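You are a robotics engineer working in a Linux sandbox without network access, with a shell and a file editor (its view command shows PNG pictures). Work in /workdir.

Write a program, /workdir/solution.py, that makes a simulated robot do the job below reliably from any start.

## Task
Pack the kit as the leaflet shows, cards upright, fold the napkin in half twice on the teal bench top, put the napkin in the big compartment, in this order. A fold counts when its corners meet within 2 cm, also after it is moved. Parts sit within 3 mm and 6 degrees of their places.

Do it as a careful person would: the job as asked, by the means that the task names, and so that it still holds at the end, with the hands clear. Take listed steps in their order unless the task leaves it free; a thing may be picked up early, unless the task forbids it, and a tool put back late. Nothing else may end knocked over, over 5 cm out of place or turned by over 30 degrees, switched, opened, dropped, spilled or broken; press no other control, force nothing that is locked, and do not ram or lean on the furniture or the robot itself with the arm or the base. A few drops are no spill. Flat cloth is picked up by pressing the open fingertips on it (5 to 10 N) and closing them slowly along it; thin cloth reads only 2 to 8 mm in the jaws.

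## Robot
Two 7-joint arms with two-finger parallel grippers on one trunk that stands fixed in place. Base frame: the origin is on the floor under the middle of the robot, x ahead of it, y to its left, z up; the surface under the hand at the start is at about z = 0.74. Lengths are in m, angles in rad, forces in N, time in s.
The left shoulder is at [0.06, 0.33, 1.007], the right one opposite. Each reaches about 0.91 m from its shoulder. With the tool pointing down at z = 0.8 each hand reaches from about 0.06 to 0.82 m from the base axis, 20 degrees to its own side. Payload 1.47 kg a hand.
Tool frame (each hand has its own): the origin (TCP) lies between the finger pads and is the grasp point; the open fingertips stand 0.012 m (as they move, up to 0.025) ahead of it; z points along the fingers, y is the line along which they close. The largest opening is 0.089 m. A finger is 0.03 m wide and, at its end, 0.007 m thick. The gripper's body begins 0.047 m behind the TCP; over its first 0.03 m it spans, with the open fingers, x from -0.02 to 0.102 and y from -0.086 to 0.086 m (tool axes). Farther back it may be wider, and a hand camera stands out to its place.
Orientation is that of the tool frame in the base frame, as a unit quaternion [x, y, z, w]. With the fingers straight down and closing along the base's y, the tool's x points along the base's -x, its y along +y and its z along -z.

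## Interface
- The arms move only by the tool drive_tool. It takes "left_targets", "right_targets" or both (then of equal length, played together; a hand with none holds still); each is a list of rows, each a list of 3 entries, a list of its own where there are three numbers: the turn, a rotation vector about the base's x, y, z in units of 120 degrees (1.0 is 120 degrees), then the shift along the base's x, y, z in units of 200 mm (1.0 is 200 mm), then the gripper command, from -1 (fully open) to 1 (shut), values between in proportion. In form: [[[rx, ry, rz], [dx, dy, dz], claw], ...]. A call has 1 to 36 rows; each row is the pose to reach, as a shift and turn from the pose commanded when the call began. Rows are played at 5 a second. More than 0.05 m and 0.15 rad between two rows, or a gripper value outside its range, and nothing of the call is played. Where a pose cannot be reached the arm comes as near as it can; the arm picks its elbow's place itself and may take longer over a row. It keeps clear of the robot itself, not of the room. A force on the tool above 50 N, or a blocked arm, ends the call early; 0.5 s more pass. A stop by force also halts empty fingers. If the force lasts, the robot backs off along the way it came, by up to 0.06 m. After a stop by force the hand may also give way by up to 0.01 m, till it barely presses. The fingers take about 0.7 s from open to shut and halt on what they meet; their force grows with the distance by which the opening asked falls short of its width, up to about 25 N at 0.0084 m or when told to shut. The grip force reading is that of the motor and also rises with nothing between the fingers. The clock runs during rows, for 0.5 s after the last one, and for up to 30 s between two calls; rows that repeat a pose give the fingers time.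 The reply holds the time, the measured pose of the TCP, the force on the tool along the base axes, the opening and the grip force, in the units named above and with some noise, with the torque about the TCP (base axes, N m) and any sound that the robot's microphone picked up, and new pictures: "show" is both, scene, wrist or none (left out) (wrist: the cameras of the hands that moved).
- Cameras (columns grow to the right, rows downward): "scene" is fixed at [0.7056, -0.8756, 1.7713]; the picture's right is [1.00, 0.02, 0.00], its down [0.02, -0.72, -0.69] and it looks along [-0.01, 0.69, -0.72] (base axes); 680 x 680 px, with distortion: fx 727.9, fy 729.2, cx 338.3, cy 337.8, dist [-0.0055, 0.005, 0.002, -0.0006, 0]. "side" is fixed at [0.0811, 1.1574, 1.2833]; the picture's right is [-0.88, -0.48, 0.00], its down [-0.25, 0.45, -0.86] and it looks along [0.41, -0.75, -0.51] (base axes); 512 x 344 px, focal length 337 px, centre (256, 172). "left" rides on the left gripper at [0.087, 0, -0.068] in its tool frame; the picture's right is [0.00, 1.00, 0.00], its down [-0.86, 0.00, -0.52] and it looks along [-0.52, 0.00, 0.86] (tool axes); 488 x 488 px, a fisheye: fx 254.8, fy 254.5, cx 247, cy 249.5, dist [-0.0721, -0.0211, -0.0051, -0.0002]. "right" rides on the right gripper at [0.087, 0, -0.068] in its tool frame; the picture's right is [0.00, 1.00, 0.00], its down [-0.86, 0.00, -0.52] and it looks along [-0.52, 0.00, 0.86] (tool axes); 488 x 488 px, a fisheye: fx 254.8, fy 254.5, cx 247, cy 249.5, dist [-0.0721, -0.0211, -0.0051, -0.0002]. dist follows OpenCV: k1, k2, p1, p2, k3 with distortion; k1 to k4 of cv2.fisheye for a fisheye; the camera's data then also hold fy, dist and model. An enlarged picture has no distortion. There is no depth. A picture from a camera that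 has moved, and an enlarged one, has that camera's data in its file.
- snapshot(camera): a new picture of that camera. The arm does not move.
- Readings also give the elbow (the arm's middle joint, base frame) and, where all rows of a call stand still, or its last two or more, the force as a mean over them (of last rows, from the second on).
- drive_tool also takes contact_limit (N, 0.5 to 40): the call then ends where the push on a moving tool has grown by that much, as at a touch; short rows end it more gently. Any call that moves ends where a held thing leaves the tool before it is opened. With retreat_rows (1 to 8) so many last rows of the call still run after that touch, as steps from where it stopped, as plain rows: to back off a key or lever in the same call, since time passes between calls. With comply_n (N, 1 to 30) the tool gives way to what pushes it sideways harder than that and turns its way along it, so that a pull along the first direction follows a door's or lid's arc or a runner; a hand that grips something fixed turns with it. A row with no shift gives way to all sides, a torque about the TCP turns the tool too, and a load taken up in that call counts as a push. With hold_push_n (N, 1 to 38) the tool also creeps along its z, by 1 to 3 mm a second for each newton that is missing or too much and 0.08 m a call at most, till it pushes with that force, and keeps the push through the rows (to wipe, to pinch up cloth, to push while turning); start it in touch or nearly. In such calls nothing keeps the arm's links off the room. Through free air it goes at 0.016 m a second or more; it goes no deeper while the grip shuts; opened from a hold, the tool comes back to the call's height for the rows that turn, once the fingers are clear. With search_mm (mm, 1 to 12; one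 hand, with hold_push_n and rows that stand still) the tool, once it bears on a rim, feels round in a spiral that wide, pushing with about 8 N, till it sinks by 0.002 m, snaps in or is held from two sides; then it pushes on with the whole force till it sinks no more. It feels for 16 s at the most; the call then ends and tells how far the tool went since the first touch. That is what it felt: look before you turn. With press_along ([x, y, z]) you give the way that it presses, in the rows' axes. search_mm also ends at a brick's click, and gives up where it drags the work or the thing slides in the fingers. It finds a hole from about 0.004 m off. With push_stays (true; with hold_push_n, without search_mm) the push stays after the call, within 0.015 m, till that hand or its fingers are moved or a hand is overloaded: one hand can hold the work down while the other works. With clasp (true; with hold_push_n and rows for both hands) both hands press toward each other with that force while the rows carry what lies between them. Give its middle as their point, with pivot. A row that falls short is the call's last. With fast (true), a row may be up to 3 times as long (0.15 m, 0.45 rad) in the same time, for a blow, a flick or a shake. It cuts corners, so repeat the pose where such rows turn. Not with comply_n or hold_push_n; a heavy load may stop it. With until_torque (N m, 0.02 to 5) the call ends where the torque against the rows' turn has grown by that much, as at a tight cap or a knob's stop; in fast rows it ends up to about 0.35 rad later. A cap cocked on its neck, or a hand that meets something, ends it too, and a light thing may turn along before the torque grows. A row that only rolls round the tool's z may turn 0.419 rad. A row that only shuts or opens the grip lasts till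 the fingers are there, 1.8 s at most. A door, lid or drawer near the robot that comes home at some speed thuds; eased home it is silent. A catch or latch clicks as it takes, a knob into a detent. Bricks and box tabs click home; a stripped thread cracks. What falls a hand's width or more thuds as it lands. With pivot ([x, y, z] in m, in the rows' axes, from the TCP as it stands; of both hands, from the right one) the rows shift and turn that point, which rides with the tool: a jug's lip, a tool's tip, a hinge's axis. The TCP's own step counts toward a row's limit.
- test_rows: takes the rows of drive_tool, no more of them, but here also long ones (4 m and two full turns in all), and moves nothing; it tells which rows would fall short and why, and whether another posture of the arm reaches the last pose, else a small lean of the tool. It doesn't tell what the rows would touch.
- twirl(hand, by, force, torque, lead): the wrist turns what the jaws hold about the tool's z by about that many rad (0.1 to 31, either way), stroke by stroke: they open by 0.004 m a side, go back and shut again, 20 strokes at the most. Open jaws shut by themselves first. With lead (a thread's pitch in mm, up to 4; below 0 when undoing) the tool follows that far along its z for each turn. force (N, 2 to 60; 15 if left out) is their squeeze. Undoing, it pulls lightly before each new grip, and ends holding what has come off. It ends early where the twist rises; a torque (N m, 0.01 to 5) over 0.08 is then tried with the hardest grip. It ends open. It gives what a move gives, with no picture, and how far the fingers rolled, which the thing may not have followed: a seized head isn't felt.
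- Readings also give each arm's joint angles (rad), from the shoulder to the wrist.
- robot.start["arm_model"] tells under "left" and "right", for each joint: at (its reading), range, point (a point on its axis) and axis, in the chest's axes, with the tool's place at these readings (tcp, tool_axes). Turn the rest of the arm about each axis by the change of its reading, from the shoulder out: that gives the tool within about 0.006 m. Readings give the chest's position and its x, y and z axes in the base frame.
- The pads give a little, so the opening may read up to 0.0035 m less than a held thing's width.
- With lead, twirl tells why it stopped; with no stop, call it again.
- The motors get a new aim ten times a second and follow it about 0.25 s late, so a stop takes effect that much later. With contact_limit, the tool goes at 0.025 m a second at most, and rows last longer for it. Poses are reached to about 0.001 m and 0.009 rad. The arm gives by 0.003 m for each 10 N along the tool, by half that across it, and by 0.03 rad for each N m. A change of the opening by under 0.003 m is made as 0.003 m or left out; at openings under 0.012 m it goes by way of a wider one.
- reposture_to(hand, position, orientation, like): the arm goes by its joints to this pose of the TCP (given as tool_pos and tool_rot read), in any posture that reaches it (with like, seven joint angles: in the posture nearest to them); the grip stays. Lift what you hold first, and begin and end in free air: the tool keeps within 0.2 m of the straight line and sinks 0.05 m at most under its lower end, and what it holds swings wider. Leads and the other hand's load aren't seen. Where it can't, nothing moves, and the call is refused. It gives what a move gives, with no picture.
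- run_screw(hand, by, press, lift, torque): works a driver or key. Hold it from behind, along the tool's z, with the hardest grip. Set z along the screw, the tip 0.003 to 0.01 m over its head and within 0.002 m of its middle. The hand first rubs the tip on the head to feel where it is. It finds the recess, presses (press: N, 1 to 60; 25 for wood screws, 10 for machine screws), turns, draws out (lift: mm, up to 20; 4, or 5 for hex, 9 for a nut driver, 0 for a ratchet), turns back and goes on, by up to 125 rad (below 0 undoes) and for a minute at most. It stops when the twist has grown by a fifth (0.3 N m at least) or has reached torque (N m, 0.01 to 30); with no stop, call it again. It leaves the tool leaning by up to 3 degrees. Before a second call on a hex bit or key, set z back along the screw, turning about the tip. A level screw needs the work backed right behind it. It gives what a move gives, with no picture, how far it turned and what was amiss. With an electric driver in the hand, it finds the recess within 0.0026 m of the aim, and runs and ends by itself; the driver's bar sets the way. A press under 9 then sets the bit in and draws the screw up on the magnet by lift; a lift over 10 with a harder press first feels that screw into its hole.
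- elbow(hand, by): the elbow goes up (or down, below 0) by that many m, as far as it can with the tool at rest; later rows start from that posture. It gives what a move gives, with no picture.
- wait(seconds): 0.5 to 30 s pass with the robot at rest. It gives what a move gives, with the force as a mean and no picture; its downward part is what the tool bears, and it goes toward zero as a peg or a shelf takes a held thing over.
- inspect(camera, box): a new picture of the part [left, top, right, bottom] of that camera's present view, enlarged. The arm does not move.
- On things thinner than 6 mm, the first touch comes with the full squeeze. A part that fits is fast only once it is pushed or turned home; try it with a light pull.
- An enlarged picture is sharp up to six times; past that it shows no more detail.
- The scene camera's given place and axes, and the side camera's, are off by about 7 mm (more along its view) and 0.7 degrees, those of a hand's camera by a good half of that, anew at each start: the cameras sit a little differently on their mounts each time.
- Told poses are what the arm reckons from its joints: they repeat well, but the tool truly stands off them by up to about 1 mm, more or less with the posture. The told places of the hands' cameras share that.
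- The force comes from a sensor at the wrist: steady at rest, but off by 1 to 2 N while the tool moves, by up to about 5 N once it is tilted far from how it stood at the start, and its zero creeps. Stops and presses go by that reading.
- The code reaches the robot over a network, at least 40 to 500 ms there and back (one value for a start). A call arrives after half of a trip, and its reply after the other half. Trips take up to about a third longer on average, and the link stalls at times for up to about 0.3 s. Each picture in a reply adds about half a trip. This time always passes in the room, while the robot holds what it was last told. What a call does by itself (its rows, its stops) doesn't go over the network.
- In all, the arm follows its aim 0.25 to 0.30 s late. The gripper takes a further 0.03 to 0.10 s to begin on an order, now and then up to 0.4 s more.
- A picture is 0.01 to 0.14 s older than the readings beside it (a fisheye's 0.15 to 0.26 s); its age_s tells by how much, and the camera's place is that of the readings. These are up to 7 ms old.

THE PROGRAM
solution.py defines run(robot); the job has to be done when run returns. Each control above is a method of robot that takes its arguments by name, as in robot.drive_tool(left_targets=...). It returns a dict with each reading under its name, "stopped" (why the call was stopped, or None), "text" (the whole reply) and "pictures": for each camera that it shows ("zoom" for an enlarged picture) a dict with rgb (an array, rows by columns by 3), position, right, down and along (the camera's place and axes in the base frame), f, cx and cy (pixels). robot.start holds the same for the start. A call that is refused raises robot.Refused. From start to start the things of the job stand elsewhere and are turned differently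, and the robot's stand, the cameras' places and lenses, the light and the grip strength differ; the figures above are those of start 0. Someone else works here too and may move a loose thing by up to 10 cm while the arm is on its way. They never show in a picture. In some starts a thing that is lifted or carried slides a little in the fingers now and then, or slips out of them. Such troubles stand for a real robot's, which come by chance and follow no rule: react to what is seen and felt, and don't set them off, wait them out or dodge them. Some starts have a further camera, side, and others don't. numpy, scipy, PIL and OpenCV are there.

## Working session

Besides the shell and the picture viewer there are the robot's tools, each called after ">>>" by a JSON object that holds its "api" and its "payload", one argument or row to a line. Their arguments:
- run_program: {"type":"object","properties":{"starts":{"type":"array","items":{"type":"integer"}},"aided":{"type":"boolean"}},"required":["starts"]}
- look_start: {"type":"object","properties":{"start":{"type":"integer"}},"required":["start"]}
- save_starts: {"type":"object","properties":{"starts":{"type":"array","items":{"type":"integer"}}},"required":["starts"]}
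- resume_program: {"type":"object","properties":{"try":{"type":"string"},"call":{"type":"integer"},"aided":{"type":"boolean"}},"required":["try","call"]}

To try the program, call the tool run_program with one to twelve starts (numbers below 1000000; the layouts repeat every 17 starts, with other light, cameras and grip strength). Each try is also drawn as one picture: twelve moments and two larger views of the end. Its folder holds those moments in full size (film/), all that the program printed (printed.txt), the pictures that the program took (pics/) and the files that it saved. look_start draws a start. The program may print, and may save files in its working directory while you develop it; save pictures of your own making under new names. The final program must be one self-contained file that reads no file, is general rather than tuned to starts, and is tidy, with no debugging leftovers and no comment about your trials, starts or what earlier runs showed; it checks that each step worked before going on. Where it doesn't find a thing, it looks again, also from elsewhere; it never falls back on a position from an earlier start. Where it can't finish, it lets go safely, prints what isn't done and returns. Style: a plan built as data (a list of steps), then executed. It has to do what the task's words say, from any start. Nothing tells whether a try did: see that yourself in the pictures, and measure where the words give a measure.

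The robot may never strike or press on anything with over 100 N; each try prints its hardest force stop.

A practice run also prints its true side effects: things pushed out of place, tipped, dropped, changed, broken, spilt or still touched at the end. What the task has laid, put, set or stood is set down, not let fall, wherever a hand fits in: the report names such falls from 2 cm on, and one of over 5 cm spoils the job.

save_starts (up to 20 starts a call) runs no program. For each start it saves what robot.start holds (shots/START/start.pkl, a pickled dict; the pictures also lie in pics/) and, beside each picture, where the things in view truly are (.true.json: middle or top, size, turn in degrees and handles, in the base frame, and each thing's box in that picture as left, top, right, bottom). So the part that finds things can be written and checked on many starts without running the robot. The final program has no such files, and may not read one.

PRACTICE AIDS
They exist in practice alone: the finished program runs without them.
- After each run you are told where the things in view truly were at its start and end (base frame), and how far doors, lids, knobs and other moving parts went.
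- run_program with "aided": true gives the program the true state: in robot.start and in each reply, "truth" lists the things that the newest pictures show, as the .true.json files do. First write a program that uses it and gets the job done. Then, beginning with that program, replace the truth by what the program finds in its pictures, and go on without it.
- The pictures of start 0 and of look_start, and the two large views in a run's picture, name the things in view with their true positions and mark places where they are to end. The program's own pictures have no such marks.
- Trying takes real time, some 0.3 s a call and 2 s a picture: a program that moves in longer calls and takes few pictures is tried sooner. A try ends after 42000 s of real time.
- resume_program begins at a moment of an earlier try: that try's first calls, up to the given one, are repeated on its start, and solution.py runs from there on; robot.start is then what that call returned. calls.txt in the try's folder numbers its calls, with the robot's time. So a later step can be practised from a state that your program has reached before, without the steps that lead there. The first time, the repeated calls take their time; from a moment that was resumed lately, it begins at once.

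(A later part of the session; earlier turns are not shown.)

View /tmp/m1.png

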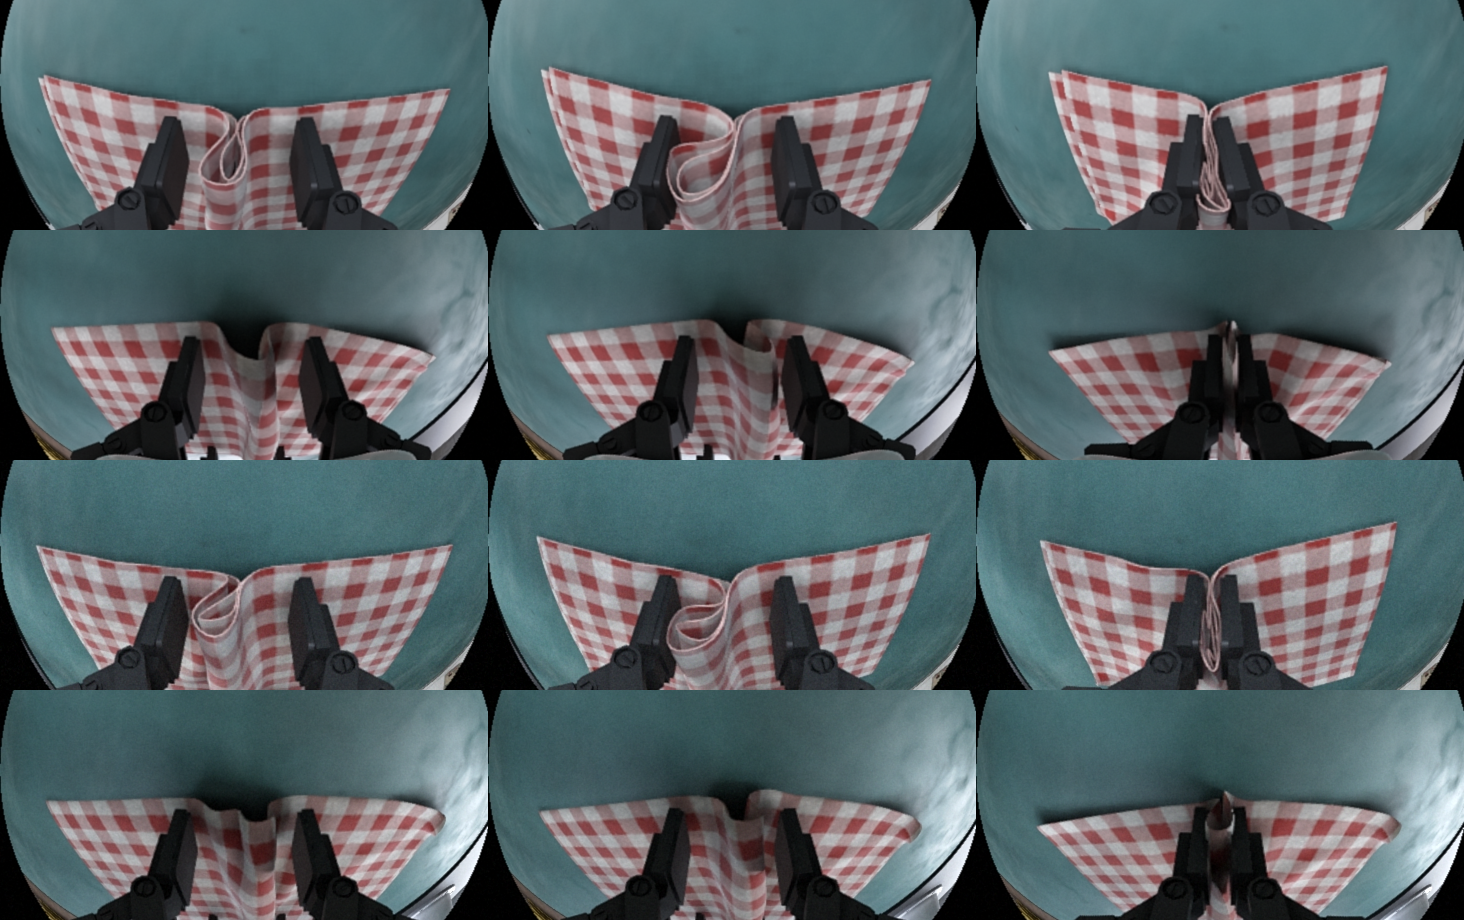

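```bash
cd /workdir && ls dev && wc -l dev/p[0-9]_*.py && cat dev/p8_fold.py
```

```text
a85.py
a88.py
base.py
cal.py
core.py
dbg.py
drop.py
e1.py
e10.py
e2.py
e3.py
e4.py
e5.py
e6.py
e7.py
e8.py
e9.py
e_calib.py
ed.py
ex1.py
fast.py
fitgeo.py
fix006.pkl
full.py
k1.py
k2.py
k3.py
leaf.py
lib.py
lint.py
mkresume.py
nap.py
nap_only.py
nx.py
old_ex1.py
old_ex2.py
old_fold.py
old_fold2.py
old_fold3.py
old_fold4.py
old_fold5.py
old_fold6.py
old_fold7.py
old_fold8.py
old_fold9.py
old_stripe.py
p0_base.py
p1_hand.py
p2_edges.py
p3_kit.py
p4_parts.py
p5_plan.py
p6_pack.py
p7_napkin.py
p8_fold.py
p9_job.py
pa.py
pack_only.py
pk.py
plan_t.py
rc.py
rc2.py
rc3.py
rc4.py
rect.py
reg.py
res.py
show.py
sq.py
strip.py
tplan.py
x.py
  230 dev/p0_base.py
  206 dev/p1_hand.py
  191 dev/p2_edges.py
  115 dev/p3_kit.py
  195 dev/p4_parts.py
   98 dev/p5_plan.py
  371 dev/p6_pack.py
   94 dev/p7_napkin.py
  322 dev/p8_fold.py
   46 dev/p9_job.py
 1868 total


# ---------------------------------------------------------------- handling cloth

WIDE = 0.087                                 # the opening for gathering the most cloth
LEAD = {'left': -0.0033, 'right': -0.0011}   # where the strip is taken, from its middle, as laying it shifts the halves
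# The fingertips' way down into the box, along which the hems trail: x, height, and lean in degrees.
LANDING = ((-0.09, 0.128, 0), (-0.09, 0.07, 25), (-0.009, 0.022, 15), (0.018, 0.008, 0))


def stroke(hands, start, end, force, way=0 * UP):
    """Presses the fingertips on the cloth and slowly shuts or opens them; given a way, only the finger on that side moves.

    The hands quiver a little, so that no row waits for the fingers and friction does not halt them.
    """
    narrow, wide = sorted((start, end))
    ramp = [*np.linspace(wide, max(wide - 0.016, narrow, 0.0135), 5), *np.arange(wide - 0.022, max(narrow, 0.0135), -0.006), narrow]
    widths = [start] * 6 + (ramp if start > end else ramp[::-1]) + [end] * (1 if narrow else 3)
    steps = [upright((width - start) / 2 * way + 0.6 * (fingertip(width) - fingertip(start)) * UP,
                     0.003 * (-1) ** k * (4 < k < len(ramp) + 5)) for k, width in enumerate(widths)]
    t0 = hands[0].rig.reading['clock']  # dev
    dev_stopped = hands[0].rig.play({hand: [Pose(hand.pose.p + step.p, step.R @ hand.pose.R) for step in steps] for hand in hands},
                      {hand: [claw_for(width) for width in widths] for hand in hands}, hold_push_n=force, press_along=[0, 0, -1])
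    say(" stroke", dev_stopped, [(h.width, float(h.read('finger_force')), float(h.read('contact_force')[2])) for h in hands], round(hands[0].rig.reading['clock'] - t0))


def gather(hands, start, end, force, way=0 * UP):
    """Gathers a pleat in each hand, and eases the hands off the cloth."""
    stroke(hands, start, end, force, way)
    hands[0].rig.move({hand: [hand.pose + 0.007 * UP] for hand in hands}, hold=2)
    say('pinch', [(h.name, h.width, float(h.read('finger_force'))) for h in hands])


def open_toward(rig, way, opening):
    """Opens the hands so that only the finger on this side moves."""
    widths = {hand: np.linspace(max(hand.width, 0.0135), opening, int(opening / 0.008)) for hand in rig.hands}
    rig.play({hand: [hand.pose + (width - hand.width) / 2 * way for width in widths[hand]] for hand in widths},
             {hand: [claw_for(width) for width in widths[hand]] for hand in widths})


def pinch(hands, opening, force):
    """Takes a pleat of a single layer in each hand, pressing harder till none comes up empty; gives the force it took."""
    rig, poses = hands[0].rig, {hand: [hand.pose] for hand in hands}
    for more in (0, 1, 2, 3.5):
        gather(hands, opening, 0, force + more)
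        if all(hand.width > 0.001 for hand in hands):
            return force + more
        rig.grip(hands, opening)
        rig.move(poses)
    return None


def pinch_middle(rig, along):
    """Gathers the strip's middle till its bend stands above the pads, which would else squeeze the inner layer out.

    The hands are centred by sight between the strokes. The last stroke is made only if the corners would else miss
    each other. Gives the length gathered from each half.
    """
    def offsets():
        return np.nan_to_num([cloth_middle(hand.look()) @ along + LEAD[hand.name] for hand in rig.hands])

    poses, gathered = {hand: hand.pose + -fingertip(WIDE) * UP for hand in rig.hands}, (WIDE - 0.016) / 2
    gather(rig.hands, WIDE, 0.016, 11)
    for before, wide, narrow in ((0.016, 0.05, 0.016), (0.016, 0.044, 0), (0.006, 0.03, 0)):
        rig.grip(rig.hands, wide)
        for tries_left in (2, 1, 0):
            rig.move({hand: [hand.pose.at_height(pose.p[2] + 0.03), pose + 0.03 * UP, pose + fingertip(wide) * UP]
                      for hand, pose in poses.items()}, hold=3)
            shifts = offsets()
            say(' centre', shifts * 1000)
            if not tries_left or abs(shifts).max() < 0.0012:
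                break
            poses = {hand: poses[hand] + shift * along for hand, shift in zip(rig.hands, shifts)}
        gather(rig.hands, wide, narrow, 11)
        gathered += (wide - before) / 2
        say(' final', offsets() * 1000) if not narrow else None
        if not narrow and abs(offsets()[0] + 0.001) < 0.003:
            break
    peek(rig, 'pinched', -np.cross(UP, pair_frame(rig).R[:, 0]))
    return gathered


def let_go(rig, way, opening, wipe):
    """Opens the fingers ahead, wipes the pleat over with the finger behind it, and lifts the hands."""
    steps = [(share * opening, 0.0) for share in (0.35, 0.7, 1, 1)] + [(opening, share) for share in (0.3, 0.6, 1)]
    paths = {hand: [hand.pose + (width / 2 * (way + abs(hand.pose.R[2, 1]) * UP) + share * (wipe * way + 0.008 * UP))
                    for width, share in steps] for hand in rig.hands}
    rig.play(paths, {hand: [claw_for(width) for width, _ in steps] for hand in rig.hands})
    rig.move({hand: [hand.arm.eased(hand.pose + 0.1 * UP)] for hand in rig.hands})


def tip_frame(hand):
    return upright(hand.pose([0, 0, fingertip(hand.width)]), hand.pose.yaw)


def pair_frame(rig):
    """A frame between the fingertips of both hands, with x from the right to the left one."""
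    right, left = tip_frame(rig.right).p, tip_frame(rig.left).p
    return upright((right + left) / 2, bearing(left - right))


def pull_taut(rig):
    """Draws the hands apart till the cloth between them pulls."""
    way = pair_frame(rig).R[:, 0]
    rig.move({hand: [hand.arm.eased(hand.pose + 0.023 * UP)] for hand in rig.hands}, pace=0.02, hold=1)
    for step in [0.012] + [0.002] * 9:
        rig.move({hand: [hand.arm.eased(hand.pose + step * hand.side * way)] for hand in rig.hands}, hold=2)
        pull = -(rig.left.read('contact_force') - rig.right.read('contact_force')) @ way / 2
        if pull > 1.5:
            break
    say('taut', round(norm(rig.left.pose.p - rig.right.pose.p), 4), round(pull, 2))


def carry_cloth(rig, grips, start, frames, pace):
    stopped = rig.carry(grips, between(start, frames, pace))
    if stopped or any(hand.width < 0.001 for hand in grips):
        raise Trouble(f'the napkin cannot be carried: {stopped or "it slipped"}')


def hang_and_lay(rig, drop, end, way, rolls, run_up):
    """Lifts the cloth till it hangs by so much from both hands, and draws it out flat along the way till they are at the end.

    Over the run-up they sink but slowly, so that the hems trail. They lean along the way by the rolls:
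    by the first while the cloth hangs, by the second at the end.
    """
    def rolled(frame, angle):
        return Pose(frame.p, turn(angle * np.cross(UP, way)) @ frame.R)

    frame = pair_frame(rig)
    grips = {hand: frame.inv() @ hand.pose for hand in rig.hands}
    low = rolled(end, rolls[0]) + ((drop - 0.01) * (UP - way) - 0.015 * way)
    top = low + (0.045 * UP - run_up * way)
    end = rolled(end, rolls[1]) + 0.007 * np.sin(rolls[1]) * UP
    carry_cloth(rig, grips, frame, [frame.at_height(top.p[2])] + [top] * 6, 0.03)
    peek(rig, 'hang', way)
    carry_cloth(rig, grips, top, [low, end + (0.016 * UP - 0.02 * way), end], 0.02)
    peek(rig, 'laid', way)


# ---------------------------------------------------------------- folding

class Folder:
    """Keeps track of the napkin, folds it beside the box and draws it into the big compartment."""

    def __init__(self, rig, packer):
        self.rig, self.packer = rig, packer
        self.cloth, self.size = None, None
        self.border = None                         # how far the first stripe is from the hem that will end on top
        self.hand, self.level = rig.left, 0.0      # the hand that looks at it, and the height of what it lies on

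    @property
    def wall(self):
        """The y of the box's left side at its widest."""
        return self.packer.box([[-0.18, 0.118, 0], [0.18, 0.118, 0]])[:, 1].max()

    def see(self, near, height):
        """Looks down on the napkin, first over the given point and then round it."""
        hand = self.hand
        self.rig.other(hand).park()
        hand.grip(OPEN)
        spots = [near + np.array(shift) for shift in ([0, 0, 0], [0, 0.15, 0], [-0.15, -0.15, 0], [0.1, 0, 0])]
        for _ in range(7):
            spot = np.clip(spots.pop(0), [0.36, -0.3, BENCH], [0.7, 0.65, BENCH])
            hand.go(hand.arm.eased(overhead(spot, 0, height)), hold=3)
            view = hand.look()
            self.cloth = find_cloth(view, self.level + 0.002)
            if self.cloth:
                pixels = view.project(self.cloth.outline)
                if view.inside(pixels, 12).all() and not sample(cv2.dilate(gripper_mask(view), np.ones((9, 9))), pixels).any():
                    peek(self, 'seen', view)
                    return
                spots.insert(0, self.cloth.frame.p)
                height = min(0.48, height + 0.03)
            if not spots:
                break
        raise Trouble('the napkin is not to be seen whole')

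    def touch_down(self, spots, opening, layers):
        """Brings each hand's open fingertips just over its spot (point, yaw, tilt), unless the napkin has been moved."""
        over = (self.level + 0.003 + 0.0015 * layers) * UP
        poses = {hand: tips_at(point + over, yaw, tilt, opening) for hand, (point, yaw, tilt) in spots.items()}
        middle = np.mean([pose.p for pose in poses.values()], 0)
        for hand, pose in poses.items():
            hand.grip(opening)
            apart = (pose.p - middle) * max(0, 0.14 / (norm(pose.p - middle) + 1e-9) - 1)
            hand.go(hand.arm.eased(pose + (0.07 * UP + apart)), hold=2)
        if not self.cloth.lies_in(self.hand.look()):
            self.see(self.cloth.frame.p, 0.4)
            raise Moved('the napkin does not stay where it is')
        self.rig.move({hand: [pose + 0.02 * UP, pose] for hand, pose in poses.items()}, pace=0.025)

    def slide(self, point, yaw, layers, start, goal):
        """Presses the left hand's open fingertips on a point of the cloth, and slides it along from one frame to another."""
        hand = self.rig.left
        self.touch_down({hand: (point, yaw, 0.0)}, 0.08, layers)
        path = between(hand.pose, [goal @ start.inv() @ hand.pose], 0.02, 0.25)
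        hand.play([hand.pose] * 6 + path, hold_push_n=3, press_along=[0, 0, -1])
        hand.move(hand.pose + 0.04 * UP)

    def confirm(self, angle, shares):
        """Makes sure that the napkin's sides along and across the heading are these shares of its full size."""
        excess = self.cloth.sides(angle) - self.size * np.array(shares)[:, None]
        say('excess', excess.ravel() * 1000)
        if abs(excess).max() > 0.04:
            raise Trouble('the napkin does not lie neatly folded')

    def find(self):
        self.see(self.packer.box([0, 0.36, 0]), 0.4)
        self.size, self.border = 1.03 * self.cloth.sides(0).mean(), self.cloth.first_stripe(np.pi / 2, 0.5)

    def side_spots(self):
        right, left = self.cloth.line(np.pi / 2, 0.5, 0.02)
        yaw = bearing(left - right)
        return {self.rig.right: (right, yaw, rad(4)), self.rig.left: (left, yaw, 0.0)}

    def spots_across(self, right, left):
        """Spots for two hands close together, which stand back to back."""
        yaw = bearing(left - right)
        return {self.rig.right: (right, yaw + np.pi, -rad(2)), self.rig.left: (left, yaw, 0.0)}

    def draw_near(self):
        """Slides the napkin toward the robot by its near edge, till the right hand reaches the middle of its side."""
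        for _ in range(3):
            point, far = self.cloth.line(0, 0.5, 0.03)
            start, goal = upright(point, bearing(far - point)), upright([0.31, self.wall + 0.18, BENCH])
            if self.rig.right.arm.spare(tips_at(*self.side_spots()[self.rig.right], 0)) > 0.012:
                return
            self.slide(point, start.yaw, 1, start, goal)
            self.see(goal([0.13, 0, 0]), 0.4)
        raise Trouble('the napkin cannot be drawn within reach')

    def fold_first(self):
        """Lifts the napkin by the middles of two sides, and lays it down as a strip."""
        self.draw_near()
        rig, half = self.rig, self.cloth.sides(np.pi / 2)[1].mean() / 2
        self.touch_down(self.side_spots(), 0.036, 1)
        if not pinch(rig.hands, 0.036, 7.5):
            raise Trouble('the napkin cannot be pinched')
        pull_taut(rig)
        strip = upright([0.43, min(self.wall + 0.25, 0.335), BENCH + 0.005], rad(30))
        way = -strip.R[:, 1]
        hang_and_lay(rig, half - 0.014, strip + half / 2 * way, way, (rad(22), rad(10)), 0.05)
        let_go(rig, way, 0.04, 0.025)
        self.see(strip.p, 0.34)
        self.confirm(rad(30), (1, 0.5))

    def fold_second(self):
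        """Lifts the strip by its middle, and lays it down as a square."""
        rig, half, along = self.rig, self.cloth.sides(rad(120))[1].mean() / 2, self.cloth.facing(rad(30)).R[:, 0]
        right, left = self.cloth.line(rad(120), 0.5, 0.018)
        self.touch_down(self.spots_across(right + LEAD['right'] * along, left + LEAD['left'] * along), WIDE, 2)
        gathered = pinch_middle(rig, along)
        crease = upright([0.485 - self.wall / 4, self.wall + 0.115, BENCH + 0.006], np.pi / 2)
        way = -crease.R[:, 1]
        hang_and_lay(rig, half - gathered + 0.008, crease, way, (rad(35), rad(30)), crease.p[0] - 0.315)
        let_go(rig, way, 0.085, 0.04)
        self.see(crease.p, 0.28)

    def tighten(self, allowed):
        """Draws the top layer out to the other hems by a small pleat, while its check shows that it falls short of them."""
        hand = self.rig.left
        for _ in range(3):
            stripes = [self.cloth.first_stripe(0, share) - self.border for share in (0.25, 0.45, 0.65, 0.87)]
            short = np.unwrap([0.005, *stripes], period=CHECK)[-1]
            say('short', short * 1000)
            if short < allowed:
                break
            back, front = self.cloth.line(0, 0.87, 0)
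            hem = upright(back, bearing(front - back))
            self.touch_down({hand: (hem([0.04 + short, 0, 0]), hem.yaw + np.pi / 2, 0.0)}, 0.026, 3)
            force = pinch([hand], 0.026, 4.5)
            if force:
                pulled = hand.pose + min(0.8 * short, 0.012) * hem.R @ [-1, -0.5, 0]
                hand.move(hand.pose + 0.004 * UP, pulled + 0.004 * UP, pulled + -0.004 * UP, pace=0.005)
                stroke([hand], 0, 0.026, force)
            hand.move(hand.pose + 0.04 * UP)
            self.see(self.cloth.frame.p, 0.28)

    def stow(self):
        """Lifts the napkin by a tall pleat, stands that in the box, and spreads it."""
        self.confirm(0, (0.5, 0.5))
        rig, box = self.rig, self.packer.box
        shares = 1 - (0.04 + WIDE / 2) / self.cloth.sides(np.pi / 2)[1, ::-1, None]
        self.touch_down(self.spots_across(*self.cloth.line(np.pi / 2, shares, 0.02)), WIDE, 4)
        way = -pair_frame(rig).R[:, 1]
        poses = {hand: hand.pose + ((0.078 - WIDE) / 2 * way + (fingertip(0.078) - fingertip(WIDE)) * UP) for hand in rig.hands}
        gather(rig.hands, WIDE, 0.018, 12, way)
        peek(rig, 'gathered', way)
        rig.move({hand: [hand.pose + 0.015 * UP] for hand in poses})
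        open_toward(rig, way, 0.078)
        rig.move({hand: [pose + 0.015 * UP, pose] for hand, pose in poses.items()})
        gather(rig.hands, 0.078, 0, 7, way)
        peek(rig, 'pinched', way)
        frame = pair_frame(rig)
        landing = [box @ Pose([x, 0, FLOOR + z], turn([0, rad(lean), 0]) @ turn([0, 0, np.pi / 2])) for x, z, lean in LANDING]
        grips = {hand: frame.inv() @ hand.pose for hand in rig.hands}
        carry_cloth(rig, grips, frame, [frame.at_height(landing[0].p[2]), *landing], 0.018)
        peek(rig, 'leg', box.R[:, 0])
        open_toward(rig, -box.R[:, 0], 0.018)
        stroke(rig.hands, 0.018, 0.085, 3, -box.R[:, 0])
        peek(rig, 'spread', box.R[:, 0])
        self.level = FLOOR

    def smooth(self):
        """Draws the napkin out flat in the box by its hems."""
        rig, box, back = self.rig, self.packer.box, -self.packer.box.R[:, 0]
        poses = {hand: hand.pose + (0.05 * back + (0.006 + fingertip(0) - fingertip(0.085)) * UP) for hand in rig.hands}
        rig.move({hand: [hand.pose + 0.045 * UP, pose + 0.03 * UP] for hand, pose in poses.items()}, pace=0.02)
        rig.grip(rig.hands, 0.0135)
        rig.move({hand: [pose] for hand, pose in poses.items()}, pace=0.02)
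        paths = {hand: [pose] * 6 + between(pose, [pose + 0.038 * back], 0.008) for hand, pose in poses.items()}
        rig.play(paths, {}, hold_push_n=3, press_along=[0, 0, -1])
        peek(rig, 'drawn', box.R[:, 0])
        rig.move({hand: [hand.arm.eased(hand.pose + 0.1 * UP)] for hand in rig.hands})
        self.see(box(BAY), 0.28)

    def confirm_stowed(self):
        box = self.packer.box
        peek(self, 'stowed', self.hand.look())
        say('sides', self.cloth.sides(box.yaw).ravel() * 1000)
        if abs(box.inv()(self.cloth.outline) - BAY)[:, :2].max() > 0.115 or self.cloth.sides(box.yaw).min() < 0.3 * self.size:
            raise Trouble('the napkin does not lie flat in the big compartment')
```

```bash
cd /workdir && cat dev/p7_napkin.py && cat dev/pa.py && cat dev/p9_job.py
```

```text
# ---------------------------------------------------------------- the napkin

CHECK = 0.023                                # from one red stripe to the next


class Cloth:
    """The napkin's outline, the height that it lies at over the bench, and the picture that shows it."""

    def __init__(self, outline, height, view):
        self.outline, self.height, self.view = outline, height, view
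        middle, _, angle = cv2.minAreaRect((outline[:, :2] / MM).astype(np.float32))
        self.frame = upright([middle[0] * MM, middle[1] * MM, BENCH], rad(angle))

    def facing(self, angle):
        """Its frame, with x along the side nearest to this heading."""
        return upright(self.frame.p, angle + wrap(self.frame.yaw - angle, np.pi / 2))

    def corners(self, angle):
        """Its corners in that frame's order: back right, front right, front left, back left."""
        local = self.facing(angle).inv()(self.outline)
        return np.array([self.outline[np.argsort(local @ [x, y, 0])[-2:]].mean(0)
                         for x, y in ((-1, -1), (1, -1), (1, 1), (-1, 1))])

    def sides(self, angle):
        """The lengths of its two sides along the heading, and of the two across it."""
        points = self.corners(angle)
        return norm(points - np.roll(points, -1, 0), axis=1)[[0, 2, 1, 3]].reshape(2, 2)

    def line(self, angle, share, inset):
        """Two points inset from its edges on a line along the heading, at this share of its width from the right."""
        points = self.corners(angle)
        back, front = points[:2] + share * (points[:1:-1] - points[:2])
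        frame = upright((back + front) / 2, bearing(front - back))
        x, y, _ = frame.inv()(self.outline).T
        near = (abs(y) < 0.015) & (abs(x) > 0.35 * norm(front - back))
        ends = [np.median(x[near & (x * side > 0)]) if (near & (x * side > 0)).any()
                else side * norm(front - back) / 2 for side in (-1, 1)]
        return frame([[ends[0] + inset, 0, 0], [ends[1] - inset, 0, 0]])

    def first_stripe(self, angle, share):
        """How far from the back end of that line the top layer's check has a red stripe, give or take whole checks."""
        back, front = self.line(angle, share, 0)
        x, y = np.meshgrid(np.arange(40, 120) * CHECK / 40, np.linspace(-CHECK, CHECK, 21) / 2)
        points = upright(back, bearing(front - back))(np.stack([x, y, np.full_like(x, self.height)], -1))
        redness = sample(tones(self.view), self.view.project(points))[..., 0]
        return np.angle((redness * np.exp(2j * np.pi * x / CHECK)).sum()) * CHECK / (2 * np.pi)

    def lies_in(self, view):
        """Tells if the picture has no bench top inside this outline and no red check just outside it."""
        chart = Chart([view], self.frame.p - 0.26, self.frame.p + 0.26)
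        (tone, seen), = chart.seen(self.height)
        cells = ((self.outline - chart.grid[0, 0])[:, 1::-1] / chart.cell).round().astype(np.int32)
        inside = cv2.fillPoly(np.zeros(seen.shape, np.uint8), [cells], 1)
        seen = seen & (norm(chart.grid - view.eye.p, axis=-1) < 0.35)
        bare = seen & (cv2.erode(inside, np.ones((5, 5))) > 0) & (abs(tone[..., :2]).max(-1) < 0.08)
        red = seen & (cv2.dilate(inside, np.ones((7, 7))) < cv2.dilate(inside, np.ones((15, 15)))) & (tone[..., 0] > 0.7)
        say(' lies', int(bare.sum()), int(red.sum()))
        return bare.sum() + 4 * red.sum() < 60


def find_cloth(view, height=0.002):
    """The outline of the red and white check in one picture, or None."""
    def disc(cells):
        return cv2.getStructuringElement(cv2.MORPH_ELLIPSE, (cells, cells))

    chart = Chart([view], view.eye.p - 0.5, view.eye.p + 0.5, 0.0015)
    (tone, seen), = chart.seen(height)
    plain = seen & (tone[..., 1] > -0.13)
    red = cv2.morphologyEx((plain & (tone[..., 0] > 0.6)).astype(np.uint8), cv2.MORPH_OPEN, disc(3))
    check = cv2.morphologyEx(cv2.morphologyEx(red, cv2.MORPH_CLOSE, disc(25)), cv2.MORPH_OPEN, disc(25))
    if not check.any():
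        return None
    white = np.percentile(tone[..., 0][check > 0], 10)
    cloth = (plain & (tone[..., 0] > 0.6 * white)).astype(np.uint8) & cv2.dilate(check, disc(45)) & cv2.dilate(red, disc(33))
    cloth = cv2.morphologyEx(cv2.morphologyEx(cloth, cv2.MORPH_CLOSE, disc(3)), cv2.MORPH_OPEN, np.ones((3, 3)))
    cells = max(cv2.findContours(cloth, cv2.RETR_EXTERNAL, cv2.CHAIN_APPROX_NONE)[0], key=cv2.contourArea)
    if cv2.contourArea(cells) * chart.cell ** 2 < 0.008:
        return None
    return Cloth(chart.grid[cells[:, 0, 1], cells[:, 0, 0]], height + 0.001, view)


def cloth_middle(view):
    """How far aside of the fingers the middle between the strip's ends lies; nan unless both are seen."""
    frame, tone, ends = upright(view.tcp.p, view.tcp.yaw).at_height(BENCH + 0.003), tones(view), []
    lengths = np.arange(0.16, 0.06, -0.0005)
    for side in (-1, 1):
        lines = [[[x, side * length, 0] for length in lengths] for x in np.linspace(-0.028, -0.01, 7)]
        redness, blueness, _ = sample(tone, view.project(frame(lines))).T
        redness = (redness * (blueness > -0.15)).max(1)
        ends.append(lengths[(redness > 0.25 + np.median(redness[:30]) / 2).argmax()])
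    say('  ends', np.array(ends) * 1000)
    return frame.R[:, 1] * ((ends[1] - ends[0]) / 2 if max(ends) < 0.15 else np.nan)
# true corner places in the pair frame at each centring look, against the fold's outcome
import sys; sys.path.insert(0,'/workdir/dev')
from lib import *
import os
def napkin(l):
    T=l['truth']; T={t['name']:t for t in (T['things'] if isinstance(T,dict) else T)}; return np.array(T['napkin']['own_corners'])
def load(d):
    c=f'/tmp/pa_{os.path.basename(d)}.pkl'
    if not os.path.exists(c):
        L = sum((pickle.load(open(f, 'rb')) for f in sorted(glob.glob(d+'/log*.pkl'))), [])
        S=[l for l in open(d+'/said.txt')]
        ks=[(int(l[:3]),l[4:].split()[0]) for l in S if l[4:].split()[0] in ('centre','final')]
        sq=[l.split() for l in S if 'seen SQ' in l]; hg=[l.split() for l in S if 'hang SQ' in l]; ld=[l.split() for l in S if 'laid SQ' in l]
        g=lambda t: eval(t[0][4])+eval(t[0][6]) if t else None
        seq=''.join('|' if l[4:].split()[0]=='stroke' else l[4:].split()[0][0] for l in S if l[4:].split()[0] in ('centre','final','stroke')).strip('|')
        pickle.dump(([(w,L[k-2],L[k-1]) for k,w in ks],g(sq),g(hg),g(ld),seq),open(c,'wb'))
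    return pickle.load(open(c,'rb'))
def pairf(a,b):
    l,r=(Pose(*x['tcp'])([0,0,0.022]) for x in (a,b)); assert a['hand']=='left' and b['hand']=='right'
    return upright(l,bearing(l-r))
def pred(a,b):
    c=pairf(a,b).inv()(napkin(a))*1000   # x outward, y along
    return np.array([abs(c[[0,3],1]).mean()-abs(c[[1,2],1]).mean(), c[[0,3],0].mean()-c[[1,2],0].mean()])
def LA(x): return np.array([(x[1]+x[2]-x[0])/2,(x[4]+x[5]-x[3])/2])
if __name__=='__main__':
    X=[]
    for r in sys.argv[1:]:
        for d in sorted(glob.glob(f'runs/{r}_start*')):
            V,sq,hg,ld,seq=load(d)
            if not V or not sq: continue
            P=[pred(a,b) for w,a,b in V]; it=iter(P)
            print(d[5:].replace('_start',':'),''.join(c if c=='|' else '%.0f,%.0f '%tuple(next(it)) for c in seq),'hang',LA(hg).round(),'laid',LA(ld).round(),'seen',LA(sq).round()) if r>'091' else 0
            X.append([*P[-1],*LA(hg),*LA(ld),*LA(sq)])
    X=np.array(X); print(X.mean(0),X.std(0))
    for k in (2,4,6): D=X[:,k:k+2]-X[:,:2]; print(np.median(D,0),1.48*np.median(abs(D-np.median(D,0)),0),D.std(0))


# ---------------------------------------------------------------- the job

def make_plan(rig, packer, folder):
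    """The steps of the job: (what it is, action, its arguments)."""
    return [
        ('raise the arms', rig.wake, ()),
        *[(f'calibrate the {name} camera', packer.calibrate, (name,)) for name in HANDS],
        ('find the parts', packer.survey, ()),
        *[(f'pack the {name}', packer.pack, (name,)) for name in packer.parts],
        ('find the napkin', folder.find, ()),
        ('fold the napkin once', folder.fold_first, ()),
        ('fold the napkin again', folder.fold_second, ()),
        ('tighten the second fold', folder.tighten, (0.009,)),
        ('find the box again', packer.seek_box, (rig.left,)),
        ('put the napkin in the big compartment', folder.stow, ()),
        ('smooth it there', folder.smooth, ()),
        ('tighten its fold there', folder.tighten, (0.011,)),
        ('see that it lies in the compartment', folder.confirm_stowed, ()),
        ('take the hands away', rig.withdraw, ()),
    ]


def carry_out(action, arguments):
    """Does one step, and begins it anew if what it needs has been moved."""
    for _ in range(3):
        try:
            return action(*arguments)
        except Moved:
            continue
    return action(*arguments)


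def run(robot):
    rig = Rig(robot)
    packer = Packer(rig)
    plan = make_plan(rig, packer, Folder(rig, packer))
    for number, (_, action, arguments) in enumerate(plan):
        try:
            carry_out(action, arguments)
        except (Trouble, robot.Refused) as trouble:
            print(f'Stopped: {trouble}. Not done: ' + '; '.join(name for name, _, _ in plan[number:-1]) + '.')
            rig.withdraw()
            return
    print('The kit is packed, and the napkin lies folded in the big compartment.')
```

```bash
cd /workdir && cat dev/p0_base.py dev/p1_hand.py
```

```text
"""Packs the pickling kit as its leaflet shows, folds the napkin twice and lays it in the big compartment.

Everything is found with the hand cameras, which are first calibrated on the box. make_plan lists the steps.
"""
from functools import cached_property

import cv2
import numpy as np
from scipy.spatial.transform import Rotation

HANDS = ('left', 'right')
BENCH = 0.74
MM = 0.001
UP = np.array([0.0, 0.0, 1.0])
EYE = np.array([0.087, 0.0, -0.068])      # the hand camera in the tool frame
GAZE = np.array([-0.516, 0.0, 0.857])     # its line of sight
OPEN = 0.0887
CRUISE = BENCH + 0.2                      # the TCP's least height on its way
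rad = np.radians
norm = np.linalg.norm


class Trouble(Exception):
    """A step that cannot be finished."""


class Slipped(Trouble):
    """What was held has left the fingers."""


class Moved(Trouble):
    """A thing is no longer where it was seen."""


# ---------------------------------------------------------------- geometry

def turn(vector):
    return cv2.Rodrigues(np.array(vector, float))[0]


def turn_of(matrix):
    return Rotation.from_matrix(matrix).as_rotvec()


def wrap(angle, period=2 * np.pi):
    return (angle + period / 2) % period - period / 2


def heading(angle):
    return np.array([np.cos(angle), np.sin(angle), 0.0])


def bearing(vector):
    return np.arctan2(vector[1], vector[0])


def unit(vectors):
    return vectors / (norm(vectors, axis=-1, keepdims=True) + 1e-12)


class Pose:
    """A place and an attitude; pose @ other chains two, pose(points) maps points."""

    def __init__(self, p=(0, 0, 0), R=np.eye(3)):
        self.p, self.R = np.array(p, float), np.array(R, float)

    def __matmul__(self, other):
        return Pose(self(other.p), self.R @ other.R)

    def __call__(self, points):
        return np.asarray(points, float) @ self.R.T + self.p

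    def __add__(self, shift):
        return Pose(self.p + shift, self.R)

    def inv(self):
        return Pose(-self.p @ self.R, self.R.T)

    def nudged(self, x):
        """Shifted by x[:3] and turned by x[3:], both in its own axes."""
        return self @ Pose(x[:3], turn(x[3:6]))

    def at_height(self, z):
        return Pose([self.p[0], self.p[1], z], self.R)

    def toward(self, other, share):
        return Pose(self.p + share * (other.p - self.p), turn(share * turn_of(other.R @ self.R.T)) @ self.R)

    def gap(self, other):
        return norm(other.p - self.p), norm(turn_of(other.R @ self.R.T))

    @property
    def yaw(self):
        return bearing(self.R[:, 0])

    @property
    def stands(self):
        return self.R[2, 2] > 0.9


def upright(p, yaw=0.0):
    return Pose(p, turn([0, 0, yaw]))


def tool(p, yaw, tilt=0.0):
    """A tool pose: the camera stands out toward yaw, and the fingers lean that way by tilt."""
    return Pose(p, turn([0, 0, yaw]) @ turn([0, -tilt, 0]) @ np.diag([1.0, -1.0, -1.0]))


def viewpoint(target, yaw, tilt, distance):
    """The tool pose whose camera looks straight at the target."""
    R = tool(target, yaw, tilt).R
    return Pose(np.asarray(target) - R @ (GAZE * distance + EYE), R)


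def overhead(target, yaw, height, tilt=0.17):
    """The tool pose whose camera stands straight over the target."""
    R = tool(target, yaw, tilt).R
    return Pose(np.asarray(target) + height * UP - R @ EYE, R)


def corners(low, high):
    return np.array([[x, y, z] for x in (low[0], high[0]) for y in (low[1], high[1]) for z in (low[2], high[2])])


# ---------------------------------------------------------------- cameras

class View:
    """A picture, its lens, and the poses of the camera and of the hand that took it."""

    def __init__(self, data, hand=None, tcp=None, width=OPEN):
        self.rgb = data['rgb']
        u, _, vt = np.linalg.svd(np.array([data['right'], data['down'], data['along']], float).T)
        self.told = self.eye = Pose(data['position'], u @ vt)
        self.f = np.array([data['f'], data.get('fy', data['f'])])
        self.c = np.array([data['cx'], data['cy']]) - 0.5
        self.model, self.k = data.get('model'), data.get('dist')
        self.hand, self.tcp, self.width = hand, tcp, width

    def bend(self, angle):
        a2 = angle * angle
        return angle * (1 + a2 * (self.k[0] + a2 * (self.k[1] + a2 * (self.k[2] + a2 * self.k[3]))))

    def project(self, points, eye=None):
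        eye = eye or self.eye
        local = (np.asarray(points, float) - eye.p) @ eye.R
        xy, z = local[..., :2], local[..., 2:]
        if self.model == 'fisheye':
            r = norm(xy, axis=-1, keepdims=True) + 1e-12
            return xy / r * self.bend(np.minimum(np.arctan2(r, z), 1.35)) * self.f + self.c
        return xy / np.maximum(z, 1e-4) * self.f + self.c

    def inside(self, pixels, margin=3):
        ok = (pixels.min(-1) > margin) & (pixels[..., 0] < self.rgb.shape[1] - 1 - margin)
        ok &= pixels[..., 1] < self.rgb.shape[0] - 1 - margin
        return ok & (norm(pixels - self.c, axis=-1) < 236 - margin) if self.model == 'fisheye' else ok


def sample(image, pixels):
    """The image's values at an array of pixel positions."""
    flat = np.clip(pixels, -9, 9000).reshape(-1, 2).astype(np.float32)
    count = len(flat)
    flat = np.concatenate([flat, np.zeros((-count % 1024 or 1024, 2), np.float32)]).reshape(-1, 1024, 2)
    values = cv2.remap(image, flat, None, cv2.INTER_LINEAR)
    return values.reshape(-1, *image.shape[2:])[:count].reshape(*pixels.shape[:-1], *image.shape[2:])


# ---------------------------------------------------------------- arms

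class Linkage:
    """The joints of one arm, to tell which poses it reaches and in which posture."""

    def __init__(self, model, chest):
        self.zero = np.array(model['at'])
        self.limits = np.array(model['range'])
        self.points = chest(model['point'])
        self.axes = unit(np.array(model['axis'])) @ chest.R.T
        self.tcp = chest @ Pose(model['tcp'], np.array(model['tool_axes']).T)
        self.shoulder = self.points[0]

    def forward(self, joints):
        """The tool's pose, and the points and axes of the joints."""
        R, p, points, axes = np.eye(3), np.zeros(3), [], []
        for point, axis, angle in zip(self.points, self.axes, joints - self.zero):
            points.append(R @ point + p)
            axes.append(R @ axis)
            R = R @ turn(axis * angle)
            p = points[-1] - R @ point
        return Pose(p, R) @ self.tcp, np.array(points), np.array(axes)

    def spare(self, pose):
        """How much reach is left at this pose, with the wrist on the shoulder's side."""
        way = self.shoulder - pose([0, 0, -0.247])
        along = way @ pose.R[:, 2]
        return 0.649 - np.hypot(along, norm(way - along * pose.R[:, 2]) - 0.076)

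    def azimuth(self, point):
        return bearing(np.asarray(point) - self.shoulder)

    def eased(self, pose, spare=0.015):
        """The pose, leaning about the fingertips away from the shoulder as far as the reach needs."""
        tips, leaning = pose([0, 0, 0.023]), pose
        axis = heading(self.azimuth(pose.p) - np.pi / 2)
        for angle in np.arange(0.01, 0.9, 0.01):
            if self.spare(leaning) >= spare:
                break
            leaning = Pose(tips, turn(angle * axis)) @ (pose + -tips)
        return leaning

    def swing(self, pose):
        """How far the hand is turned from pointing its camera away from the shoulder."""
        return wrap(pose.yaw - self.azimuth(pose.p))

    def posture(self, pose):
        """Joint angles for the pose with the elbow up and the wrist unflipped, or None."""
        start = self.azimuth(pose.p)
        joints = np.array([start * self.axes[0, 2], 0.2, 0, 1.6, 0, 1.2, -self.swing(pose)])
        weights = np.array([1, 1, 0.6, 1, 0.6, 1, 1.5])
        for step in range(70):
            now, points, axes = self.forward(joints)
            error = np.concatenate([pose.p - now.p, 0.3 * turn_of(pose.R @ now.R.T)])
            if step > 35 and norm(error) < 1e-4:
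                inside = (joints > self.limits[:, 0] + 0.12) & (joints < self.limits[:, 1] - 0.12)
                return joints if inside.all() else None
            J = np.vstack([np.cross(axes, now.p - points).T, 0.3 * axes.T]) * weights
            inverse = J.T @ np.linalg.inv(J @ J.T + 2e-4 * np.eye(6))
            wish = -0.3 * joints * [0, 0, 1, 0, 1, 0, 0] * (step < 35)
            change = weights * (inverse @ (error - J @ wish) + wish)
            joints = joints + change * min(1, 0.3 / (abs(change).max() + 1e-9))
        return None


def claw_for(width):
    return float(np.clip(1 - 2 * width / 0.0893, -1, 1))


def easing(count):
    shares = np.arange(1, count + 1) / count
    return shares - 0.2 * np.sin(2 * np.pi * shares) / (2 * np.pi)


def between(start, goals, pace, arm=0.2):
    """Poses from start through the goals, at most pace apart, easing in and out of each leg."""
    poses = []
    for goal in goals:
        length, angle = start.gap(goal)
        count = int(np.ceil(1.2 * max(length / pace, angle / min(0.14, pace / arm), 1e-6)))
        poses += [start.toward(goal, share) for share in easing(count)]
        start = goal
    return poses


def row(start, pose, claw):
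    return [(turn_of(pose.R @ start.R.T) / rad(120)).tolist(), ((pose.p - start.p) / 0.2).tolist(), float(claw)]


class Hand:
    """One arm with its gripper and camera."""

    def __init__(self, rig, name):
        start = rig.robot.start
        self.rig, self.robot, self.name = rig, rig.robot, name
        chest = Pose(start['chest position'], np.array(start['chest axes']).T)
        self.arm = Linkage(start['arm_model'][name], chest)
        self.side = 1 if name == 'left' else -1
        self.rest = tool([0.4, 0.6 * self.side, 1.05], 0.6 * self.side, 0.1)
        self.claw = -1.0
        self.lens = View(start['pictures'][name])
        self.mount = self.pose.inv() @ self.lens.told
        self.fix = np.zeros(6)

    def read(self, what):
        return np.array(self.rig.reading[f'{self.name}_{what}'])

    @property
    def pose(self):
        return Pose(self.read('tool_pos'), Rotation.from_quat(self.read('tool_rot')).as_matrix())

    @property
    def width(self):
        return float(self.read('gripper_width'))

    def play(self, poses, claws=None, **options):
        return self.rig.play({self: poses}, {self: claws} if claws is not None else {}, **options)

    def move(self, *goals, pace=0.045, hold=0, **options):
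        return self.play(between(self.pose, goals, pace) + [goals[-1]] * hold, **options)

    def route(self, goal, height=CRUISE):
        """Three stations to the goal: up clear of the bench, half way round, and over the goal."""
        first, last = (pose.at_height(max(pose.p[2], height)) for pose in (self.pose, goal))
        half = first.toward(last, 0.5)
        swings = self.arm.swing(first), self.arm.swing(last)
        if abs(swings[0] - swings[1]) > 2:
            half = tool(half.p, self.arm.azimuth(half.p) + np.mean(swings))
        return [self.arm.eased(pose) for pose in (first, half, last)]

    def travel(self, stations, pace=0.045):
        """Goes through the stations in short legs, and undoes any twist that the upper arm gathers on the way."""
        for station in stations:
            start = self.pose
            count = int(start.gap(station)[0] / 0.22) + 1
            for k in range(count):
                pose = self.arm.eased(start.toward(station, (k + 1) / count))
                stopped = self.move(pose, pace=pace)
                if self.wound and 'left the tool' not in (stopped or ''):
                    stopped = self.unwind(pose)
                if stopped and 'out of reach' not in stopped:
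                    return stopped
        return stopped

    def go(self, goal, hold=0):
        """Takes the empty hand to the goal over the tops of things."""
        self.travel(self.route(goal))
        return self.move(goal, hold=hold)

    @property
    def wound(self):
        joints = self.read('joint angles')
        return abs(joints[2]) > (1.0 if joints[1] < 0.3 else 1.6) or abs(joints[4]) > 2.1

    def unwind(self, goal):
        """Rises, takes a plain posture well over the goal, and comes down on it."""
        high = self.arm.eased(goal.at_height(max(goal.p[2], BENCH + 0.27)))
        self.move(self.arm.eased(self.pose.at_height(high.p[2])))
        before = self.read('joint angles')  # dev
        dev_ok = self.reposture(high)
        say(' UNWIND', self.name, dev_ok, np.degrees(before).round(), np.degrees(self.read('joint angles')).round())
        return self.move(high, goal)

    def grip(self, width):
        """Sets the opening; a width of 0 squeezes with the full force."""
        return self.rig.grip([self], width)

    def reposture(self, pose):
        joints = self.arm.posture(pose)
        if joints is None:
            return False
        try:
            self.rig.note(self.robot.reposture_to(
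                hand=self.name, position=pose.p.tolist(), like=joints.tolist(),
                orientation=Rotation.from_matrix(pose.R).as_quat().tolist()))
        except self.robot.Refused:
            return False
        return True

    def park(self):
        if self.pose.gap(self.rest)[0] > 0.02:
            self.go(self.rest)

    def look(self, points=None, pad=5):
        """A new picture from this hand: the whole fisheye, or enlarged round the points."""
        if points is None:
            data = self.rig.note(self.robot.snapshot(camera=self.name))['pictures'][self.name]
        else:
            pixels = self.lens.project(points, (self.pose @ self.mount).nudged(self.fix))
            middle = np.clip((pixels.min(0) + pixels.max(0)) / 2, 60, 428)
            half = np.clip(np.ptp(pixels, axis=0).max() / 2 + pad, 30, 150)
            box = np.clip([middle - half, middle + half], 0, 488).ravel().astype(int).tolist()
            data = self.rig.note(self.robot.inspect(camera=self.name, box=box))['pictures']['zoom']
        view = View(data, self, None, self.width)
        view.tcp = view.told @ self.mount.inv()
        view.eye = view.told.nudged(self.fix)
        return view


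class Rig:
    """The robot with its latest readings."""

    def __init__(self, robot):
        self.robot, self.reading = robot, dict(robot.start)
        self.left, self.right = self.hands = [Hand(self, name) for name in HANDS]

    def other(self, hand):
        return self.left if hand is self.right else self.right

    def note(self, reply):
        self.reading.update(reply)
        return reply

    def play(self, paths, claws, **options):
        """Drives each hand through its poses, one a row; tells why that ended early, if it did."""
        starts = {hand: hand.pose for hand in paths}
        steps = {hand: [(starts[hand], hand.claw)] for hand in paths}
        for k, poses in enumerate(zip(*paths.values())):
            gaps = np.array([steps[hand][-1][0].gap(pose) for hand, pose in zip(paths, poses)])
            count = int((gaps / [0.049, 0.147]).max()) + 1
            for hand, pose in zip(paths, poses):
                last, claw = steps[hand][-1][0], claws[hand][k] if hand in claws else hand.claw
                steps[hand] += [(last.toward(pose, (j + 1) / count), claw) for j in range(count)]
        for first in range(1, max(map(len, steps.values())), 36):
            rows = {}
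            for hand in paths:
                part = steps[hand][first:first + 36]
                rows[hand.name + '_targets'] = [row(starts[hand], pose, claw) for pose, claw in part]
                starts[hand], hand.claw = part[-1]
            reply = self.note(self.robot.drive_tool(**rows, **options))
            short = [str(value) for key, value in reply.items() if 'out of reach' in key]
            if reply['stopped'] or short:
                return reply['stopped'] or 'out of reach: ' + short[0]
        return None

    def move(self, goals, pace=0.045, hold=0, **options):
        """Moves the hands together, each through its own list of goals."""
        paths = {hand: [hand.pose] for hand in goals}
        for leg in zip(*goals.values()):
            count = max(len(between(paths[hand][-1], [goal], pace)) for hand, goal in zip(goals, leg))
            for hand, goal in zip(goals, leg):
                paths[hand] += [paths[hand][-1].toward(goal, share) for share in easing(count)]
        return self.play({hand: path[1:] + path[-1:] * hold for hand, path in paths.items()}, {}, **options)

    def go(self, goals, hold=0):
        """Takes the hands to their goals over the tops of things."""
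        return self.move({hand: hand.route(goal) + [goal] for hand, goal in goals.items()}, hold=hold)

    def grip(self, hands, width, rows=2):
        return self.play({hand: [hand.pose] * rows for hand in hands}, {hand: [claw_for(width)] * rows for hand in hands})

    def carry(self, grips, frames):
        """Takes the hands along with a moving frame, in which grips gives their poses."""
        return self.play({hand: [hand.arm.eased(frame @ grip) for frame in frames] for hand, grip in grips.items()}, {})

    def wake(self):
        for hand in self.hands:
            hand.reposture(hand.rest)

    def withdraw(self):
        """Sets down whatever the hands still hold, lets go of it, and parks them."""
        holding = [hand for hand in self.hands if hand.claw > 0.95 and hand.width > 0.001]
        if holding:
            drop = min(hand.pose.p[2] for hand in holding) - BENCH - 0.03
            self.move({hand: [hand.pose + -max(drop, 0.001) * UP] for hand in holding}, pace=0.006, contact_limit=4)
        for hand in holding:
            hand.grip(min(hand.width + 0.012, OPEN))
        for hand in self.hands:
            hand.park()
```

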